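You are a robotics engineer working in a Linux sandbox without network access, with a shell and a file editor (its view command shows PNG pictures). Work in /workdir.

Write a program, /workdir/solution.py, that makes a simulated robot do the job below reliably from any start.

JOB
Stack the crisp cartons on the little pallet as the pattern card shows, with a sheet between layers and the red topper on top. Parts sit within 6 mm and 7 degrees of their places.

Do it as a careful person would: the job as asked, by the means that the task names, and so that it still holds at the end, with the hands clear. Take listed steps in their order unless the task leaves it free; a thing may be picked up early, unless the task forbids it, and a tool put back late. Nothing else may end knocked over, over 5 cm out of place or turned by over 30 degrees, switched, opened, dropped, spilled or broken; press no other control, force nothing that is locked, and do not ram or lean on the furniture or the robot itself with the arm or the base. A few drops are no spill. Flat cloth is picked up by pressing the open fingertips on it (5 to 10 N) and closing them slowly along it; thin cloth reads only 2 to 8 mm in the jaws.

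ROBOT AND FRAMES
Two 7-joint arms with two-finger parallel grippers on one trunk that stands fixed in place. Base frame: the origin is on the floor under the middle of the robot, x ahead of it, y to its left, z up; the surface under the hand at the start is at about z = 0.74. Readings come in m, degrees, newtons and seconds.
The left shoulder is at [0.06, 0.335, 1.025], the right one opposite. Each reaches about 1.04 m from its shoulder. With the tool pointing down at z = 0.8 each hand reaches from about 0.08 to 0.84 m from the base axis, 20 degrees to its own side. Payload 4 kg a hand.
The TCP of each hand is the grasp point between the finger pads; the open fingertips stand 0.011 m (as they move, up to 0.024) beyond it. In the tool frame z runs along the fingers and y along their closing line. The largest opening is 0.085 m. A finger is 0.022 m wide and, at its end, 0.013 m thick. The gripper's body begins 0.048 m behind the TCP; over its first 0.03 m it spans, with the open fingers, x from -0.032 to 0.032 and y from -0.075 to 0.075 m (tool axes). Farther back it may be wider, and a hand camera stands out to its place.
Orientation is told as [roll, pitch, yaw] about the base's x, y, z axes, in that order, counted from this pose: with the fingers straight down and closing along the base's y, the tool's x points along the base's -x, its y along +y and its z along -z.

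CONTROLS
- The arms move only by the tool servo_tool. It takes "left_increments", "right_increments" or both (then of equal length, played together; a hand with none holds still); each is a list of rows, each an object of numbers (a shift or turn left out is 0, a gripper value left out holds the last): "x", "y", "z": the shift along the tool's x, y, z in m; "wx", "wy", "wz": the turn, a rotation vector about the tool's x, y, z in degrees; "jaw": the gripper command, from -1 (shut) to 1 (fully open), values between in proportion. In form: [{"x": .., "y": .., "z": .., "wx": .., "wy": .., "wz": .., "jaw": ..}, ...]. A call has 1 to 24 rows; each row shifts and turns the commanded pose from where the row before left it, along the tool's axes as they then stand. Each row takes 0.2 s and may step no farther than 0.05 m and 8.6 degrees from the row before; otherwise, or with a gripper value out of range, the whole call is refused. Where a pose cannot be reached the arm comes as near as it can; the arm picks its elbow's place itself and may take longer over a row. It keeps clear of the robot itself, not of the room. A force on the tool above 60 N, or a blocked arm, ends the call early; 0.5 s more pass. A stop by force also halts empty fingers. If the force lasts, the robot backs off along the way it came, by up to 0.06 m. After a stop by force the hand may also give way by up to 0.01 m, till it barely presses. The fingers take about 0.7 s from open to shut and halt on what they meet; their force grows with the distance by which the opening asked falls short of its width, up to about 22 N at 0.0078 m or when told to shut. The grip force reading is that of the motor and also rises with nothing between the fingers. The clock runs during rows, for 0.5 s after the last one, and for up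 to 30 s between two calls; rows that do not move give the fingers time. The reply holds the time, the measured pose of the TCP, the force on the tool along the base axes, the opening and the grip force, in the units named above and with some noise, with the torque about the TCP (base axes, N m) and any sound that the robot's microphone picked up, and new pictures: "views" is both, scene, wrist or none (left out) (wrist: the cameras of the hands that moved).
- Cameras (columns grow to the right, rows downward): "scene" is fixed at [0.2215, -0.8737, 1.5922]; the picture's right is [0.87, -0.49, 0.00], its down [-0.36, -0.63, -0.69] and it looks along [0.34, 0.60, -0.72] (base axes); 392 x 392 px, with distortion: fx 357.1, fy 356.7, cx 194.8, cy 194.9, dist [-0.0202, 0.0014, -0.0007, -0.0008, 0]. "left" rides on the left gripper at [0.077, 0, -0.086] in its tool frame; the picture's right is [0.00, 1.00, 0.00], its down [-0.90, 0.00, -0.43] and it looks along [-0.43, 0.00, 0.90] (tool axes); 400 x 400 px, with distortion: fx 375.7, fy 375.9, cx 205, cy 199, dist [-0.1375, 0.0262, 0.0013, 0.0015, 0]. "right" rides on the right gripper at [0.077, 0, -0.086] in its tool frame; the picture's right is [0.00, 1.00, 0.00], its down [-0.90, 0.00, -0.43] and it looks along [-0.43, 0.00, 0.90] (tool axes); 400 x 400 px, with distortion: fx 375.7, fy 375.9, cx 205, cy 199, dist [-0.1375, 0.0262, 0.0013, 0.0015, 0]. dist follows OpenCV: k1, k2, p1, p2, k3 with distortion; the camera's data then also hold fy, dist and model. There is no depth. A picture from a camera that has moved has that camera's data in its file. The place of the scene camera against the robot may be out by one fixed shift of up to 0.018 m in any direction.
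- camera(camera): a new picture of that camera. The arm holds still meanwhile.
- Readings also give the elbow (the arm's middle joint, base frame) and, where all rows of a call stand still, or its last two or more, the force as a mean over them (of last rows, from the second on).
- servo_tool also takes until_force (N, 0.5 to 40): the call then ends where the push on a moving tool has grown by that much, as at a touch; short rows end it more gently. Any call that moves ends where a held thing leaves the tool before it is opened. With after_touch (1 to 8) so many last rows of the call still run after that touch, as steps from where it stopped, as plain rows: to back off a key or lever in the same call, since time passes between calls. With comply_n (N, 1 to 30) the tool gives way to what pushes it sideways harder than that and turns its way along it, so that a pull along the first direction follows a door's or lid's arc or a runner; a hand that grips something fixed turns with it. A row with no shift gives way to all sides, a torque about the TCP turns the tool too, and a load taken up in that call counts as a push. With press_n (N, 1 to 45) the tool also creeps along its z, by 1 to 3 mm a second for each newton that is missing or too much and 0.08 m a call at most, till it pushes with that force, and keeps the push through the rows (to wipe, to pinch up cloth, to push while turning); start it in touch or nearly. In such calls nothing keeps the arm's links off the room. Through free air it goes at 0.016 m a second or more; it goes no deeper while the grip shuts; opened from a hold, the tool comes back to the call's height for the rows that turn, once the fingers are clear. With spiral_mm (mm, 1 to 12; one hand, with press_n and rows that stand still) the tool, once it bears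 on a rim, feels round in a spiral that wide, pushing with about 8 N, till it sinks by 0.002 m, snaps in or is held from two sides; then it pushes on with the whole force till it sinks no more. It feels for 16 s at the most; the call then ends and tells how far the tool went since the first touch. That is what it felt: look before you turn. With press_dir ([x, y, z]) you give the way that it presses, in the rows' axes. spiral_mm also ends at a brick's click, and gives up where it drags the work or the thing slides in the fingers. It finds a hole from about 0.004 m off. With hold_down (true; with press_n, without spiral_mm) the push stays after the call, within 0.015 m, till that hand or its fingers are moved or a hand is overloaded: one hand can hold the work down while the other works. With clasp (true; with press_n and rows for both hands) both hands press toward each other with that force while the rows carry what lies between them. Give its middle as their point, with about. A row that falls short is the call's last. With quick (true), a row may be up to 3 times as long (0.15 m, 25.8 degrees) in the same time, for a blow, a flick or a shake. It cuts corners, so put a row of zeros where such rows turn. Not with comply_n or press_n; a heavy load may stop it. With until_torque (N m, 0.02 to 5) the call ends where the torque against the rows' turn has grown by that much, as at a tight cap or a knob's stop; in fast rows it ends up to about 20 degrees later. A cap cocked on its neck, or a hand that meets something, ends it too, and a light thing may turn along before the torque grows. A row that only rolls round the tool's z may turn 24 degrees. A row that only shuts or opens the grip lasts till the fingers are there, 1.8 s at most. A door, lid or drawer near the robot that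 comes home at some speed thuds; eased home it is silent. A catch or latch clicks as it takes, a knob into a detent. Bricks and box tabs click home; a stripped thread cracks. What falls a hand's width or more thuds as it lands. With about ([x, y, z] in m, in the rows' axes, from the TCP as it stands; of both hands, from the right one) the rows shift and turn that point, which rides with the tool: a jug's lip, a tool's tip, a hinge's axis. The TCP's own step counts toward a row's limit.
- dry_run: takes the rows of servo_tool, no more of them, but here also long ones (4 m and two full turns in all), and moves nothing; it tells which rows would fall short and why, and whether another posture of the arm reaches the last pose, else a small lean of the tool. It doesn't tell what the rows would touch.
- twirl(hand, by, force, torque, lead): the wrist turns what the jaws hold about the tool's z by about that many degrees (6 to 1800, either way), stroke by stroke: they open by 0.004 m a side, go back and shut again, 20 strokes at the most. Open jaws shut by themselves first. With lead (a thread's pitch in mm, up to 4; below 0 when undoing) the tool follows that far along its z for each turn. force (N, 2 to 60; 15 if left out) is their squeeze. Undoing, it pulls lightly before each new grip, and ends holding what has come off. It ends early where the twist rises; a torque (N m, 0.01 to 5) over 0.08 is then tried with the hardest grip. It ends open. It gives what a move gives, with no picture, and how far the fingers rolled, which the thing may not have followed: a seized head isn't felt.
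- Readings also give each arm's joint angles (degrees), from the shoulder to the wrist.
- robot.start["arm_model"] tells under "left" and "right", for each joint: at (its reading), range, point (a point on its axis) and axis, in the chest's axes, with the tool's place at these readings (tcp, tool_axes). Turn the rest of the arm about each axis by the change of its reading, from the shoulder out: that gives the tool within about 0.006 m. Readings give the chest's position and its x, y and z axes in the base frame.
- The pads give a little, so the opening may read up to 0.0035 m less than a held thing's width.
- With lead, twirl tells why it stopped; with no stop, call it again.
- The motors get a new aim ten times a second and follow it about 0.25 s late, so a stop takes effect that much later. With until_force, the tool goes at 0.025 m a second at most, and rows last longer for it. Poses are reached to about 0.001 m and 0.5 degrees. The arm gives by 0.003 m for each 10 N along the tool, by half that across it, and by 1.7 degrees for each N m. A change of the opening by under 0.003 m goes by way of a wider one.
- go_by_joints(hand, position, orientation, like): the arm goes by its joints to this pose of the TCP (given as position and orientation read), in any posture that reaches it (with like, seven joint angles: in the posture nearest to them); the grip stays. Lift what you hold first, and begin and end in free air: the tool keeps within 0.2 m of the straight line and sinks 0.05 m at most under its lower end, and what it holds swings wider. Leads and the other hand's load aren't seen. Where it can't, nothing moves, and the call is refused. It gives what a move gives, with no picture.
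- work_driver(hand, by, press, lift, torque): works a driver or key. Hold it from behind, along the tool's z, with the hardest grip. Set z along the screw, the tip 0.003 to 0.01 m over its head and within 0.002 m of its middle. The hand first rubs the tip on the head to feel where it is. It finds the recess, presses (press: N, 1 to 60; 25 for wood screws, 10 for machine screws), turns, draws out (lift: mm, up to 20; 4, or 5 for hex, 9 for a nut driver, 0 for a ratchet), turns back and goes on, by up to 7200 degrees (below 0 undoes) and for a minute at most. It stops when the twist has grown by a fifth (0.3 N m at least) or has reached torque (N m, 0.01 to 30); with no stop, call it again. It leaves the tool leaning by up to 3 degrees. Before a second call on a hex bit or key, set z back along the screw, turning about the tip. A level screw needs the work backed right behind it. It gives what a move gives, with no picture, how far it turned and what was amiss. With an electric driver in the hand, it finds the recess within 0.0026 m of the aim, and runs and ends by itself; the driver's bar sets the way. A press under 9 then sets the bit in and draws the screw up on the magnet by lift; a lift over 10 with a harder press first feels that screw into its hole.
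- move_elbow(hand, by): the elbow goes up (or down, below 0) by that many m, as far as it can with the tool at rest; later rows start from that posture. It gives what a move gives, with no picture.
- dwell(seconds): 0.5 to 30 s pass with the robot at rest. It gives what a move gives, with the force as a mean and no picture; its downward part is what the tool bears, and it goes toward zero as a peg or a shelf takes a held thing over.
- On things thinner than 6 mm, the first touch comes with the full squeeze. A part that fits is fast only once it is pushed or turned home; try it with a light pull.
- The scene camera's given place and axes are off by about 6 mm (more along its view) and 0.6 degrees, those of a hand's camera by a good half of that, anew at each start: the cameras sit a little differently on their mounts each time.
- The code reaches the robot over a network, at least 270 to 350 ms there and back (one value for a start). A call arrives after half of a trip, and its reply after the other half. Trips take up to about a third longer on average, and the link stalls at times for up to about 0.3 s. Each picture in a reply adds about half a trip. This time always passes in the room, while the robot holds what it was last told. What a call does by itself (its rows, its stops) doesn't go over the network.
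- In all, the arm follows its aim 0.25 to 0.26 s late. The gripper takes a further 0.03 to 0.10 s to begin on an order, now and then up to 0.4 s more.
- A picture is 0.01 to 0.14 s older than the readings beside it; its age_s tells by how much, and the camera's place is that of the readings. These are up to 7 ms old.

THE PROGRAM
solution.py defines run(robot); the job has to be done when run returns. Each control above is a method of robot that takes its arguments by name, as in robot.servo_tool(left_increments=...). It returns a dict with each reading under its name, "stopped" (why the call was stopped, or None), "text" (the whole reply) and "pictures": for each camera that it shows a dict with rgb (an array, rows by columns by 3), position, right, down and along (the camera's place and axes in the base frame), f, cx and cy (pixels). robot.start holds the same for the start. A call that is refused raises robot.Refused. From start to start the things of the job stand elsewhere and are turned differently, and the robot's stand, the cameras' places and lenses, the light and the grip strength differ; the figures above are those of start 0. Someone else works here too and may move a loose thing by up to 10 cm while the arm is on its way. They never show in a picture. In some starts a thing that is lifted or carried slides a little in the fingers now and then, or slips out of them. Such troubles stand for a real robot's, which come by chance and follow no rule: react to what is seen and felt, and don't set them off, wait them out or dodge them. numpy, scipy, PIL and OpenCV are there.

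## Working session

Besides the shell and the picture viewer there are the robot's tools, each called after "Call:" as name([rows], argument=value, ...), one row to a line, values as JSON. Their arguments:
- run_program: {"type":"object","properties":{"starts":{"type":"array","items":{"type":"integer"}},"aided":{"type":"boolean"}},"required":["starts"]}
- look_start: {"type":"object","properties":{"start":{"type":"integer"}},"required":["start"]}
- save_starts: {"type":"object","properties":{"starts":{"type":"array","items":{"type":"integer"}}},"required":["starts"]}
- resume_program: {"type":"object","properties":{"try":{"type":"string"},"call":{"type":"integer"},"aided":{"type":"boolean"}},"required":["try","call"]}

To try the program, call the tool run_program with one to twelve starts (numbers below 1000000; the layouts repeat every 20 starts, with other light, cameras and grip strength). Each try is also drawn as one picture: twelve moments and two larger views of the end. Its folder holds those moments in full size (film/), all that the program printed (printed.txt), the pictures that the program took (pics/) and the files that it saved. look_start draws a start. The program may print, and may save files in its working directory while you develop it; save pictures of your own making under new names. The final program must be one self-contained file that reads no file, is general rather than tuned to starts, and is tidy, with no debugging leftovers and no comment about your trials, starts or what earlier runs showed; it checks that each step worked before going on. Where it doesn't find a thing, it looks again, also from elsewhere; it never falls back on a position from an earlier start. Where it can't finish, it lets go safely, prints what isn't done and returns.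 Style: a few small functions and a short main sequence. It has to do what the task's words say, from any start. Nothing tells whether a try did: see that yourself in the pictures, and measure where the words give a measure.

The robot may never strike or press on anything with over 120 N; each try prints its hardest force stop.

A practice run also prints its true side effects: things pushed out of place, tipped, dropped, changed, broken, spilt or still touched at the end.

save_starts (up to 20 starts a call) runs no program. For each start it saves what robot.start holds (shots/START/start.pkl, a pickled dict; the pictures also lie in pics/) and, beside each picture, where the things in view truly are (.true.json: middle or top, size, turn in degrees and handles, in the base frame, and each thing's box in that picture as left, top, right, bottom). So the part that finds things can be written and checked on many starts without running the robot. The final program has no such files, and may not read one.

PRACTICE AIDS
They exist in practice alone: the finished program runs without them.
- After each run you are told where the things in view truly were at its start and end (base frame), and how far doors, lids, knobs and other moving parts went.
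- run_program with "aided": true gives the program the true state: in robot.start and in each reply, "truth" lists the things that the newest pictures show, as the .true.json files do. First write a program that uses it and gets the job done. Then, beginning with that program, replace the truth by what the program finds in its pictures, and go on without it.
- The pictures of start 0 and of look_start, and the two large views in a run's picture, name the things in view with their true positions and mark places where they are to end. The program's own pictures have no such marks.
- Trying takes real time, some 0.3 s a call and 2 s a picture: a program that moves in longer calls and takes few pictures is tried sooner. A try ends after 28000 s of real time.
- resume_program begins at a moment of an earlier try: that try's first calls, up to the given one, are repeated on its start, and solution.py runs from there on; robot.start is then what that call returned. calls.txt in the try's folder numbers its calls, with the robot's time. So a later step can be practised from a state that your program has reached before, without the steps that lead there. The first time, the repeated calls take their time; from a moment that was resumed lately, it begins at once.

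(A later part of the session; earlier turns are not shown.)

```bash
cd /workdir && ls && cat src/a_geom.py src/b_vision.py
```

```text
an1.py
build.py
dev.py
fit1.pkl
mont.py
mv.py
pics
runs
shots
solution.py
src
src_old
start0
t1.py
t2.py
t3.py
t4.py
t5.py
t6.py
t7.py
t8.py
t9.py
tr.py
v
wrap.py
"""Stack the crisp cartons on the pallet as the pattern card shows.

Everything is found with the hand cameras: colours give rough places, and a fit of each thing's
edges gives exact ones (and the error of the cameras' mounts). Lengths are in m, angles in degrees.
"""
import itertools
from collections import namedtuple
from functools import lru_cache

import cv2
import numpy as np
from scipy import ndimage
from scipy.optimize import linear_sum_assignment
from scipy.spatial.transform import Rotation

TABLE = 0.74
CARTON = np.array([0.104, 0.050, 0.066])
SHEET = np.array([0.158, 0.158, 0.003])
PALLET_HEIGHT = 0.032
RACK_TOP = TABLE + 0.04
TOPPER_PLATE = 0.0203
TOPPER_HEIGHT = 0.071

# The pattern card: pinwheels of four, bottom to top; the middle one is mirrored.
LAYERS = (("orange", 1), ("green", -1), ("blue", 1))
COLOURS = tuple(colour for colour, _ in LAYERS)
PINWHEEL = (0.0275, 0.0548)

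# Boxes (middle, size) in each thing's own frame.
SHAPES = {colour: [((0, 0, 0), CARTON)] for colour in COLOURS}
SHAPES["sheet"] = [((0, 0, 0), SHEET)]
SHAPES["pallet"] = [((0, 0.0355 * i, 0), (0.170, 0.028, 0)) for i in range(-2, 3)]
SHAPES["topper"] = [((0, 0, TOPPER_PLATE / 2), (0.172, 0.172, TOPPER_PLATE)),
                    ((0, 0, (TOPPER_HEIGHT + TOPPER_PLATE) / 2),
                     (0.140, 0.014, TOPPER_HEIGHT - TOPPER_PLATE))]

FINGERS_DOWN = np.diag([-1.0, 1.0, -1.0, 1.0])


# ---------------------------------------------------------------- geometry

def frame(x=0.0, y=0.0, z=0.0, roll=0.0, pitch=0.0, yaw=0.0):
    matrix = np.eye(4)
    matrix[:3, :3] = Rotation.from_euler("xyz", [roll, pitch, yaw], degrees=True).as_matrix()
    matrix[:3, 3] = x, y, z
    return matrix


def angles(matrix):
    return Rotation.from_matrix(matrix[:3, :3]).as_euler("xyz", degrees=True)


def inv(matrix):
    return np.linalg.inv(matrix)


def apply(matrix, points):
    return np.asarray(points) @ matrix[:3, :3].T + matrix[:3, 3]


def nudged(matrix, twist):
    """The frame after a shift and a turn (radians) along its own axes."""
    step = frame(*twist[:3])
    step[:3, :3] = Rotation.from_rotvec(twist[3:]).as_matrix()
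    return matrix @ step


def shifted(matrix, x=0.0, y=0.0, z=0.0):
    return frame(x, y, z) @ matrix


def boxes_at(pose, shape):
    """Boxes as (frame, half size)."""
    boxes = []
    for middle, size in shape:
        at = pose.copy()
        at[:3, 3] = apply(pose, middle)
        boxes.append((at, np.array(size) / 2))
    return boxes


def box_edges(shape, spacing):
    """Short pieces of all edges of these boxes: middles, spans and the ways their faces look."""
    middles, spans, faces = [], [], []
    for middle, size in shape:
        for axis in np.flatnonzero(size):
            count = int(np.ceil(size[axis] / spacing))
            steps = [np.unique([-side / 2, side / 2]) for side in size]
            steps[axis] = ((np.arange(count) + 0.5) / count - 0.5) * size[axis]
            for point in itertools.product(*steps):
                middles.append(np.add(middle, point))
                spans.append(np.eye(3)[axis] * size[axis] / count)
                faces.append(np.where(np.less(point, 0), -1, 1) * (np.arange(3) != axis))
    return np.array(middles), np.array(spans), np.array(faces)


def distance(points, boxes):
    """Distance of each point from the nearest box, below zero inside."""
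    nearest = np.full(np.shape(points)[:-1], 1.0)
    for at, half in boxes:
        out = np.abs((points - at[:3, 3]) @ at[:3, :3]) - half
        gap = np.linalg.norm(np.maximum(out, 0), axis=-1) + np.minimum(out.max(-1), 0)
        nearest = np.minimum(nearest, gap)
    return nearest


def hidden(eye, points, boxes, grow):
    """Which points lie behind one of the boxes, seen from the eye."""
    result = np.zeros(len(points), bool)
    rays = points - eye
    end = 1 - 4 * max(grow, 0) / np.linalg.norm(rays, axis=1)
    for at, half in boxes:
        start = ((eye - at[:3, 3]) @ at[:3, :3])[:, None]
        rate = at[:3, :3].T @ rays.T + 1e-12
        reach = np.maximum(half + grow, 0)[:, None]
        one, other = (-reach - start) / rate, (reach - start) / rate
        enter, leave = np.minimum(one, other).max(0), np.maximum(one, other).min(0)
        result |= (enter < leave) & (enter < end) & (leave > 0)
    return result


def fingertip(opening):
    """How far the fingertips stand beyond the TCP."""
    return np.sqrt(0.0575 ** 2 - (opening / 2 - 0.0055) ** 2) - 0.033


def finger_shape(opening):
    tip, shape = fingertip(opening), []
    for side in (-1, 1):
        shape += [((0, side * (opening / 2 + 0.0065), tip - 0.019), (0.022, 0.013, 0.038)),
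                  ((0, side * (opening / 2 + 0.018), tip - 0.067), (0.038, 0.032, 0.054))]
    return shape


def hand_shape(opening):
    return finger_shape(opening) + [
        ((0, 0, -0.095), (0.076, 0.130, 0.070)),        # gripper body
        ((0, 0, -0.240), (0.096, 0.096, 0.240)),        # wrist
        ((0.072, 0, -0.096), (0.064, 0.036, 0.048)),    # camera
        ((0.060, 0, -0.152), (0.040, 0.096, 0.036)),    # housing above the camera
        ((-0.048, 0, -0.100), (0.024, 0.030, 0.040))]   # plug


class Thing:
    def __init__(self, kind, pose):
        self.kind, self.pose = kind, pose
        self.shape = SHAPES[kind]

    @property
    def place(self):
        return self.pose[:3, 3]

    def boxes(self):
        return boxes_at(self.pose, self.shape)


def boxes_of(things, but=None):
    return [box for thing in things if thing is not but for box in thing.boxes()]


# ---------------------------------------------------------------- seeing

# Hue, saturation and brightness (against the table's) after white balance.
TINTS = {"orange": ((9, 26), (0.30, 1), (0.2, 9)), "green": ((95, 190), (0.16, 1), (0.15, 9)),
         "blue": ((200, 235), (0.25, 1), (0.15, 9)), "band": ((150, 200), (0.16, 1), (0.15, 9)),
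         "topper": ((-12, 8), (0.40, 1), (0.2, 9)), "sheet": ((23, 34), (0.34, 0.58), (0.2, 1.15)),
         "pallet": ((27, 50), (0.12, 0.42), (0.85, 9))}
EDGE_PIECE = 0.012
EDGE_CONTRAST = 3.0


class Camera:
    """What is learnt about a hand camera: the error of its mount and its colour of grey."""

    def __init__(self):
        self.mount = np.eye(4)
        self.greys = []

    def learn_grey(self, rgb):
        pixels = rgb[:240:4, ::4].reshape(-1, 3) + 1.0
        top = pixels.max(1)
        grey = pixels[(pixels.min(1) > 0.68 * top) & (top > 110) & (top < 253)]
        if len(self.greys) < 8 and len(grey) > 500:
            self.greys.append(np.median(grey, axis=0))

    @property
    def grey(self):
        return np.median(self.greys, axis=0) if self.greys else np.full(3, 190.0)


class View:
    """One picture of a hand camera."""

    def __init__(self, picture, camera, tool, opening):
        self.camera, self.tool, self.lens = camera, tool, picture
        self.rgb = cv2.GaussianBlur(np.float32(picture["rgb"]), (0, 0), 0.7)
        self.given = frame(*picture["position"])
        self.given[:3, :3] = np.transpose([picture[axis] for axis in ("right", "down", "along")])
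        self.fingers = boxes_at(tool, finger_shape(opening))
        self.masks = {}
        camera.learn_grey(self.rgb)

    @property
    def pose(self):
        return self.given @ self.camera.mount

    def project(self, points):
        local = apply(inv(self.pose), points)
        depth = np.maximum(local[..., 2], 1e-3)
        x, y = np.clip(local[..., 0] / depth, -1.2, 1.2), np.clip(local[..., 1] / depth, -1.2, 1.2)
        k1, k2, p1, p2, k3 = self.lens["dist"]
        r2 = x * x + y * y
        radial = 1 + r2 * (k1 + r2 * (k2 + r2 * k3))
        u = x * radial + 2 * p1 * x * y + p2 * (r2 + 2 * x * x)
        v = y * radial + 2 * p2 * x * y + p1 * (r2 + 2 * y * y)
        return np.stack([self.lens["f"] * u + self.lens["cx"],
                         self.lens["fy"] * v + self.lens["cy"]], -1)

    def shows(self, points, obstacles=()):
        pixels, eye = self.project(points), self.pose[:3, 3]
        seen = ((pixels > 4) & (pixels < np.array(self.rgb.shape[1::-1]) - 5)).all(1)
        low = seen & (pixels[:, 1] > self.lens["cy"])
        seen[low] = ~hidden(eye, 2 * points[low] - eye, self.fingers, 0.001)
        seen[seen] = ~hidden(eye, points[seen], obstacles, 0.0007)
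        return seen

    def tinted(self, name):
        hsv = cv2.cvtColor(np.float32(self.rgb / self.camera.grey), cv2.COLOR_RGB2HSV)
        hsv[..., 0] = (hsv[..., 0] + 30) % 360 - 30
        low, high = np.transpose(TINTS[name])
        return ((hsv >= low) & (hsv <= high)).all(-1)

    def mask(self, kind):
        """Where the picture has this kind's colour; a carton's print counts as carton."""
        if kind not in self.masks:
            mask = self.tinted(kind)
            if kind in COLOURS:
                mask = ndimage.binary_closing(np.pad(mask | self.tinted("band"), 3, "edge"),
                                              iterations=2)[3:-3, 3:-3]
                mask = ndimage.binary_fill_holes(mask)
            self.masks[kind] = np.float32(mask)
        return self.masks[kind]


def sample(image, pixels):
    flat = np.float32(pixels).reshape(-1, 2)
    padded = np.pad(flat, ((0, 512 - len(flat) % 512), (0, 0))).reshape(-1, 512, 2)
    values = cv2.remap(image, padded, None, cv2.INTER_LINEAR, borderMode=cv2.BORDER_REPLICATE)
    return values.reshape(-1, *image.shape[2:])[:len(flat)].reshape(*pixels.shape[:-1], *image.shape[2:])


EDGES = {kind: box_edges(shape, EDGE_PIECE) for kind, shape in SHAPES.items()}


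def visible_edges(thing, view, obstacles):
    middles, spans, faces = EDGES[thing.kind]
    rays = apply(inv(thing.pose), view.pose[:3, 3]) - middles
    middles, spans = apply(thing.pose, middles), spans @ thing.pose[:3, :3].T
    keep = view.shows(middles) & ((rays * faces).max(1) > 0.07 * np.linalg.norm(rays, axis=1))
    if thing.kind == "sheet":
        keep &= middles[:, 2] > RACK_TOP
    keep[keep] = ~hidden(view.pose[:3, 3], middles[keep], thing.boxes(), -0.0002)
    for end in (-0.35, 0.35):
        keep[keep] = view.shows((middles + end * spans)[keep], obstacles)
    keep &= np.linalg.norm(view.project(middles + spans) - view.project(middles), axis=1) > 3
    return middles[keep], spans[keep]


def edge_offsets(view, middles, spans, reach):
    """Normals of the edge pieces in the picture, and how far along them a real edge lies."""
    along = view.project(middles[:, None] + np.linspace(-0.35, 0.35, 5)[:, None] * spans[:, None])
    normals = (along[:, -1] - along[:, 0]) @ [[0, 1], [-1, 0]]
    normals /= np.linalg.norm(normals, axis=1, keepdims=True)
    steps = np.arange(-reach - 1, reach + 1.1, 0.5)
    profile = sample(view.rgb, along[:, :, None] + steps[:, None] * normals[:, None, None]).mean(1)
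    slope = np.linalg.norm(profile[:, 2:] - profile[:, :-2], axis=-1)
    before, here, after, steps = slope[:, :-2], slope[:, 1:-1], slope[:, 2:], steps[2:-2]
    peaks = (here >= before) & (here > after) & (here > EDGE_CONTRAST)
    best = (np.arange(len(here)), (peaks * np.sqrt(here) * np.exp(-(steps / reach) ** 2)).argmax(1))
    fine = (after - before)[best] / np.maximum((2 * here - before - after)[best], 1e-6)
    return normals, np.where(peaks[best], steps[best[1]] + 0.25 * fine, np.nan)


def edge_equations(thing, view, obstacles, reach):
    """Offsets of the edges, and their change with a nudge of the thing and of the camera."""
    middles, spans = visible_edges(thing, view, obstacles)
    if len(middles) == 0:
        return np.zeros(0), np.zeros((0, 6)), np.zeros((0, 6))
    zoom = max(1, 0.25 / np.linalg.norm(view.pose[:3, 3] - thing.place))
    normals, offsets = edge_offsets(view, middles, spans, round(2 * reach * zoom) / 2)
    normals, offsets = normals / zoom, offsets / zoom
    moved = view.project(middles[:, None] + 1e-5 * np.eye(3)) - view.project(middles)[:, None]
    pull = np.einsum("nij,nj->ni", moved, normals) / 1e-5
    rates = []
    for pose in (thing.pose, view.pose):
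        local = pull @ pose[:3, :3]
        rates.append(np.hstack([local, np.cross(apply(inv(pose), middles), local)]))
    return offsets, rates[0], -rates[1]


def resting(thing):
    """The nudges that keep a thing on its support: two shifts and a turn about the vertical."""
    axes = thing.pose[:3, :3]
    return np.transpose([[*axes[0], 0, 0, 0], [*axes[1], 0, 0, 0], [0, 0, 0, *axes[2]]])


def gripped(thing):
    """The nudges that the fingers leave to a held thing."""
    return np.eye(6)[:, [0, 1, 2, 4]]


def fit(things, views, others=(), reaches=(6, 4, 3, 2, 2), freedom=resting, cameras=()):
    """Move the things (and the cameras' mounts) till their edges match the pictures."""
    for reach in reaches:
        ways = [freedom(thing) for thing in things]
        starts = np.cumsum([0] + [way.shape[1] for way in ways] + [6] * len(cameras))
        rows, offsets = [], []
        for i, thing in enumerate(things):
            near = [other for other in [*things, *others]
                    if np.linalg.norm(other.place - thing.place) < 0.3]
            obstacles = boxes_of(near, but=thing)
            for view in views:
                offset, by_thing, by_camera = edge_equations(thing, view, obstacles, reach)
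                row = np.zeros((len(offset), starts[-1]))
                row[:, starts[i]:starts[i + 1]] = by_thing @ ways[i]
                if view.camera in cameras:
                    first = starts[len(things) + cameras.index(view.camera)]
                    row[:, first:first + 6] = by_camera
                rows.append(row[np.isfinite(offset)])
                offsets.append(offset[np.isfinite(offset)])
        step = np.split(robust_solve(np.vstack(rows), np.concatenate(offsets), reach / 4), starts[1:])
        for thing, way, part in zip(things, ways, step):
            thing.pose = nudged(thing.pose, way @ part)
        for camera, part in zip(cameras, step[len(things):]):
            camera.mount = nudged(camera.mount, part)


def robust_solve(rows, offsets, scale):
    step, damping = np.zeros(rows.shape[1]), 2000 * np.eye(rows.shape[1])
    for width in (4 * scale, 2 * scale, scale, scale):
        weighted = rows.T / (1 + ((offsets - rows @ step) / width) ** 2)
        step = np.linalg.solve(weighted @ rows + damping, weighted @ offsets)
    return step


def support(thing, views, others):
    """The visible edge pieces that the pictures bear out: their lead over the rest, and their share."""
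    obstacles = boxes_of(others, but=thing)
    offsets = np.concatenate([edge_equations(thing, view, obstacles, 2.5)[0] for view in views])
    hits = np.sum(np.abs(np.nan_to_num(offsets, nan=9)) < 1.3)
    return 2 * hits - len(offsets), hits / max(len(offsets), 10)


def edge_field(view):
    """How clearly the picture has an edge near each pixel, and which way (as a doubled angle)."""
    dx, dy = (cv2.Sobel(view.rgb, -1, *order) / 8 for order in ((1, 0), (0, 1)))
    field = np.dstack([(dx * dx - dy * dy).sum(-1), 2 * (dx * dy).sum(-1)])
    return cv2.GaussianBlur(field / ((dx * dx + dy * dy).sum(-1, keepdims=True) + 30), (0, 0), 2.5)


def after_nudges(thing, points, twists):
    """Where these points of the thing would be after each of the nudges."""
    return apply(thing.pose, points @ Rotation.from_rotvec(-twists[:, 3:]).as_matrix() + twists[:, None, :3])


def edge_matches(thing, views, others, twists):
    """How well the thing's edges match the pictures after each of these nudges."""
    scores = np.zeros(len(twists))
    for view in views:
        middles, spans = visible_edges(thing, view, boxes_of(others, but=thing))
        if len(middles):
            ends = [apply(inv(thing.pose), middles + end * spans) for end in (0, 0.1)]
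            here, ahead = (view.project(after_nudges(thing, end, twists)) for end in ends)
            across = 2 * np.arctan2(*np.moveaxis(ahead - here, -1, 0))
            field = sample(edge_field(view), here)
            scores += (field[..., 0] * np.cos(across) - field[..., 1] * np.sin(across)).sum(1)
    return scores


def locate(thing, views, others, freedom=resting, spread=(0.02, 0.02, 0.3)):
    """Fits the thing, if need be after a search round its supposed pose.

    Gives the share of its visible edges that the pictures bear out."""
    others = [other for other in others if other is not thing]

    def trial(pose):
        twin = Thing(thing.kind, pose)
        fit([twin], views, others, (4, 3, 2, 2), freedom)
        return *support(twin, views, others), twin.pose

    trials = [trial(thing.pose)]
    if trials[0][0] < 22 or trials[0][1] < 0.85:
        nudges = np.random.default_rng(0).uniform(-1, 1, (12000 // len(views), len(spread)))
        twists = nudges * spread @ freedom(thing).T
        scores = edge_matches(thing, views, others, twists)
        for _ in range(6 if len(views) < 3 else 2):
            best = scores.argmax()
            trials.append(trial(nudged(thing.pose, twists[best])))
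            scores[np.abs(nudges - nudges[best])[:, [0, -2, -1]].max(1) < 0.15] = -np.inf
    _, share, thing.pose = max(trials, key=lambda result: result[0])
    return share


def print_of(view, blur):
    """The picture's print, without slow changes of light and sheen."""
    return cv2.GaussianBlur(view.rgb, (0, 0), blur) - cv2.GaussianBlur(view.rgb, (0, 0), 3 * blur)


def follow_slide(thing, then, pose_then, now):
    """Moves a held thing till its print looks now as it did then. Gives how alike they are."""
    middle, size = thing.shape[-1]
    grid = np.meshgrid(np.linspace(-0.44, 0.44, 36), np.linspace(-0.37, 0.37, 16), 0.5)
    points = middle + np.stack(grid, -1).reshape(-1, 3) * size
    pixels = then.project(apply(pose_then, points))
    points, pixels = points[pixels[:, 1] < 350], pixels[pixels[:, 1] < 350]
    random, centre = np.random.default_rng(0), points.mean(0)
    for scale in 0.6 ** np.arange(8):
        twists = random.uniform(-scale, scale, (5000 if scale == 1 else 500, 6)) * SLIDE
        twists[0] = 0
        twists[:, :3] += centre - Rotation.from_rotvec(twists[:, 3:]).apply(centre)
        known = sample(print_of(then, 2 + 7 * scale), pixels)
        seen = sample(print_of(now, 2 + 7 * scale), now.project(after_nudges(thing, points, twists)))
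        known, seen = known - known.mean(0), seen - seen.mean(1, keepdims=True)
        alike = (known * seen).sum((1, 2)) / np.sqrt((known ** 2).sum() * (seen ** 2).sum((1, 2)) + 1)
        thing.pose = nudged(thing.pose, twists[alike.argmax()])
    return alike.max()


SLIDE = (0.025, 0.002, 0.03, 0, 0.5, 0)
CELL = 0.003
BENCH = ((0.12, 0.82), (-0.85, 0.55))


def bench_grid(height):
    xs, ys = (np.arange(low, high, CELL) for low, high in BENCH)
    return np.stack(np.meshgrid(xs, ys, [height], indexing="ij"), -1)[:, :, 0]


def colour_map(kind, views, height, others):
    """On a level plane over the bench: the share of the views that see this kind's colour."""
    grid = bench_grid(height)
    points = grid.reshape(-1, 3)
    votes, voters = np.zeros(len(points)), np.zeros(len(points))
    tall = [(at, half) for at, half in boxes_of(others)
            if at[2, 3] + np.abs(at[2, :3]) @ half > height + 0.01]
    for view in views:
        seen = view.shows(points, tall)
        votes[seen] += sample(view.mask(kind), view.project(points[seen]))
        voters += seen
    return np.float32((votes / (voters + 0.1)) ** 2).reshape(grid.shape[:2])


def outline_kernel(thing):
    """Positive on the thing's footprint, negative on a rim round it."""
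    span = np.arange(-45, 46) * CELL
    points = np.stack(np.meshgrid(span, span, [0], indexing="ij"), -1)[:, :, 0]
    columns = [(shifted(at, z=-at[2, 3]), half + np.abs(at[2, :3])) for at, half in thing.boxes()]
    gap = distance(points, columns)
    inside, rim = gap < CELL / 2, (gap >= CELL / 2) & (gap < 0.014)
    return np.float32(inside / inside.sum() - rim / rim.sum())


def guesses(kind, lie, height, views, others, count):
    """The likeliest places for a thing that lies like this, by its colour at this height."""
    colours, yaws = colour_map(kind, views, height, others), np.arange(0, 180, 5)
    scores = np.array([cv2.filter2D(colours, -1, outline_kernel(Thing(kind, frame(yaw=yaw) @ lie)),
                                    borderType=cv2.BORDER_CONSTANT) for yaw in yaws])
    best, found = scores.max(0), []
    best[distance(bench_grid(height), boxes_of(others)) < 0.002] = 0
    while len(found) < count and best.max() > 0.15:
        i, j = np.unravel_index(best.argmax(), best.shape)
        at = frame(BENCH[0][0] + i * CELL, BENCH[1][0] + j * CELL, yaw=yaws[scores[:, i, j].argmax()])
        found.append(Thing(kind, at @ lie))
        best[distance(bench_grid(height), found[-1].boxes()) < 0.024] = 0
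    return found
```

```bash
cd /workdir && cat src/c_motion.py
```

```text
# ---------------------------------------------------------------- moving

WRIST = 0.31              # from the TCP back to the middle of the wrist
REACH = (0.255, 0.730)    # of the wrist from the shoulder
MARGIN = 0.025            # kept round everything on the way
SAG = 0.03                # kept under a load besides
HOVER = 0.06              # over a grip, for a last look
OPEN = 0.085


class Mishap(Exception):
    """A step didn't work; the job may go on after another look."""


@lru_cache(maxsize=None)
def hand_points(opening):
    return box_edges(hand_shape(opening), 0.008)[0]


def headroom(points, things):
    """How far these points have to rise to pass over the things and over any stray carton."""
    floor = np.full(len(points), TABLE + CARTON[2])
    for at, half in boxes_of(things):
        top = at[2, 3] + np.abs(at[2, :3]) @ half
        if top > floor.min() + 0.002:
            over = distance(points * (1, 1, 0) + (0, 0, at[2, 3]), [(at, half)]) < MARGIN
            floor[over] = np.maximum(floor[over], top)
    return np.max(floor + MARGIN - points[:, 2])


def rows_through(tools):
    """Rows for servo_tool that lead from the first of these poses straight through the others."""
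    rows = []
    for last, tool in zip(tools, tools[1:]):
        step = inv(last) @ tool
        turn = Rotation.from_matrix(step[:3, :3]).as_rotvec(degrees=True)
        count = int(max(np.linalg.norm(step[:3, 3]) / 0.04, np.linalg.norm(turn) / 8.4)) + 1
        for i in range(count):
            shift = Rotation.from_rotvec(-turn * i / count, degrees=True).apply(step[:3, 3])
            rows.append(dict(zip(("x", "y", "z", "wx", "wy", "wz"), (np.r_[shift, turn] / count).tolist())))
    return rows


class Arm:
    def __init__(self, robot, side):
        self.robot, self.side, self.reading = robot, side, robot.start
        self.sign = 1 if side == "left" else -1
        self.shoulder = np.array([0.06, 0.335 * self.sign, 1.025])
        self.home = frame(0.42, 0.60 * self.sign, 1.08, yaw=150 * self.sign) @ FINGERS_DOWN
        self.camera = Camera()
        self.load = None    # the thing in the fingers
        self.grip = None    # the tool's pose in that thing's frame
        self.taken = None   # the hand's picture of the thing as it was gripped, and its pose then

    @property
    def tool(self):
        position, orientation = (self.reading[f"{self.side}_{name}"] for name in ("position", "orientation"))
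        return frame(*position, *orientation) @ FINGERS_DOWN

    @property
    def opening(self):
        return self.reading[f"{self.side}_grip_width"]

    def bearing(self, tool):
        """The wrist's place from the shoulder, and how far the last joint is wound up (0 to 360)."""
        wrist = apply(tool, (0, 0, -WRIST)) - self.shoulder
        heading = np.degrees(np.arctan2(wrist[1], wrist[0]))
        return wrist, (self.sign * (angles(tool @ FINGERS_DOWN)[2] - heading) + 20) % 360 - 20, heading

    def strain(self, tool):
        """0 for a pose that is easy to work at, more near the arm's limits, infinite beyond them."""
        wrist, wind, _ = self.bearing(tool)
        low, high = np.linalg.norm(wrist), np.linalg.norm(wrist + (0, 0, CARTON[2] + MARGIN + SAG))
        if low < REACH[0] or high > REACH[1] or abs(wind - 180) > 145:
            return np.inf
        stretch = max(0, high - 0.67) + max(0, 0.29 - np.hypot(*wrist[:2]))
        return stretch / 0.04 + max(0, abs(wind - 180) - 110) / 50

    def outline(self, tool):
        """Points on the hand, and on the load as low as it may come by sliding."""
        points = apply(tool, hand_points(round(self.opening, 3)))
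        if self.load:
            points = np.vstack([points, apply(shifted(tool @ inv(self.grip), z=-SAG), EDGES[self.load.kind][0])])
        return points

    def route(self, goal, things):
        """Poses that swing round the shoulder to the goal, just high enough to clear everything."""
        ends = []
        for tool in (self.tool, goal):
            x, y, _ = tool[:3, 3] - self.shoulder
            _, wind, heading = self.bearing(tool)
            ends.append(np.r_[np.hypot(x, y), np.arctan2(y, x), tool[2, 3],
                              angles(tool @ FINGERS_DOWN)[:2], heading + self.sign * wind])
        count = int(max(np.linalg.norm((goal - self.tool)[:3, 3]) / 0.028,
                        np.linalg.norm((ends[1] - ends[0])[3:]) / 8)) + 2
        tools = [frame(*self.shoulder[:2] + radius * np.array([np.cos(swing), np.sin(swing)]), *rest)
                 @ FINGERS_DOWN for radius, swing, *rest in np.linspace(*ends, count)]
        heights = [tool[2, 3] + max(0, headroom(self.outline(tool), things)) for tool in tools]
        apart = np.abs(np.arange(count) - np.arange(count)[:, None])
        for tool, height in zip(tools, (heights - 0.025 * np.maximum(apart - 1, 0)).max(1)):
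            tool[2, 3] = height
        return tools

    def play(self, rows, **options):
        """Runs the rows; gives why they were stopped, if they were."""
        for first in range(0, len(rows), 24):
            self.reading = self.robot.servo_tool(**{f"{self.side}_increments": rows[first:first + 24]}, **options)
            if self.load:
                self.load.pose = self.tool @ inv(self.grip)
                if not self.holds(self.load):
                    lost, self.load = self.load, None
                    lost.pose = frame(z=-1)
                    raise Mishap(f"the {lost.kind} part left the fingers")
            if self.reading["stopped"]:
                return self.reading["stopped"]
        return None

    def holds(self, thing):
        least, most = GRIPS[thing.kind].held
        return least < self.opening < most

    def move(self, *tools, **options):
        if self.play(rows_through([self.tool, *tools]), **options):
            raise Mishap("the hand met something on its way")

    def settle(self, tool):
        for _ in range(4):
            self.move(tool)
            error = inv(tool) @ self.tool
            if np.linalg.norm(error[:3, 3]) < 0.0007 and np.abs(angles(error)).max() < 0.5:
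                return
        if np.linalg.norm(error[:3, 3]) > 0.003:
            raise Mishap("the hand doesn't reach its place")

    def feel(self, tool, force):
        """Goes slowly to this pose or to a touch; gives the distance that is left."""
        self.play(rows_through([self.tool, tool]), until_force=force)
        return np.linalg.norm((tool - self.tool)[:3, 3])

    def set_fingers(self, opening):
        if abs(opening - self.opening) > 0.001:
            self.play([{"jaw": 2 * opening / OPEN - 1}, {"x": 0}])

    def look(self):
        self.play([{"x": 0}] * 2, views="wrist")
        return View(self.reading["pictures"][self.side], self.camera, self.tool, self.opening)


# ---------------------------------------------------------------- planning

# The TCP's height in the thing's frame, the openings to come with, the opening to ask for,
# the readings that tell of a hold, and the grips along it that may be used.
Grip = namedtuple("Grip", "height openings squeeze held shifts")
GRIPS = {colour: Grip(0.023, (0.074, 0.066, 0.061, 0.057, 0.0545), 0.045, (0.0465, 0.054), (0, -0.014, 0.014))
         for colour in COLOURS}
GRIPS["sheet"] = Grip(0.073, (0.030,), 0, (0.001, 0.007), (0,))
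GRIPS["topper"] = Grip(0.062, (0.050,), 0.008, (0.0095, 0.02), (0,))
RELEASE = 0.010    # how much wider than a thing the fingers open to let it go

Plan = namedtuple("Plan", "cost arm thing grip opening place")


def clearance(points, things):
    low = points[points[:, 2] < points[:, 2].min() + 0.25]
    near = [thing for thing in things if np.linalg.norm((thing.place - low.mean(0))[:2]) < 0.24]
    return distance(low, boxes_of(near)).min()


def tightness(gap):
    return np.inf if gap < 0.001 else max(0, 0.008 - gap) / 0.003


def place_gap(thing, grip, place, others):
    """The least room round the hand and the thing when it is set down here."""
    width = thing.shape[-1][1][1]
    waist = EDGES[thing.kind][0] * (1, 1, 0.2) + (0, 0, 0.01)
    return min(clearance(apply(place @ grip, hand_points(width + RELEASE)), others),
               clearance(apply(place, waist), others) + 0.002)


def plans(arms, thing, place, things):
    """All ways in which one hand can bring the thing to this place, or to it turned about."""
    others, spec = [other for other in things if other is not thing], GRIPS[thing.kind]
    width = thing.shape[-1][1][1]
    for shift, lean, yaw in itertools.product(spec.shifts, (0, -25, 25), (0, 180)):
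        grip = frame(x=shift, z=spec.height, pitch=lean) @ frame(yaw=yaw) @ FINGERS_DOWN
        gap, opening = max((min(clearance(apply(thing.pose @ grip, hand_points(opening)), others),
                                (opening - width) / 2), opening) for opening in spec.openings)
        for goal in (place, place @ frame(yaw=180)):
            cost = abs(shift) / 0.02 + abs(lean) / 12 + tightness(gap) + tightness(place_gap(thing, grip, goal, others))
            for arm in arms:
                strain = arm.strain(thing.pose @ grip) + arm.strain(goal @ grip)
                yield Plan(cost + strain, arm, thing, grip, opening, goal)


def least_strain(arms, thing, place):
    """A rough cost of bringing the thing to this place, by reach alone."""
    grips = [frame(z=GRIPS[thing.kind].height, yaw=yaw) @ FINGERS_DOWN for yaw in (0, 180)]
    return min(6, *(sum(min(arm.strain(pose @ grip) for grip in grips) for pose in (thing.pose, place))
                    for arm in arms))


def cheapest(options):
    return min((plan for plan in options if plan.cost < np.inf), key=lambda plan: plan.cost, default=None)
```

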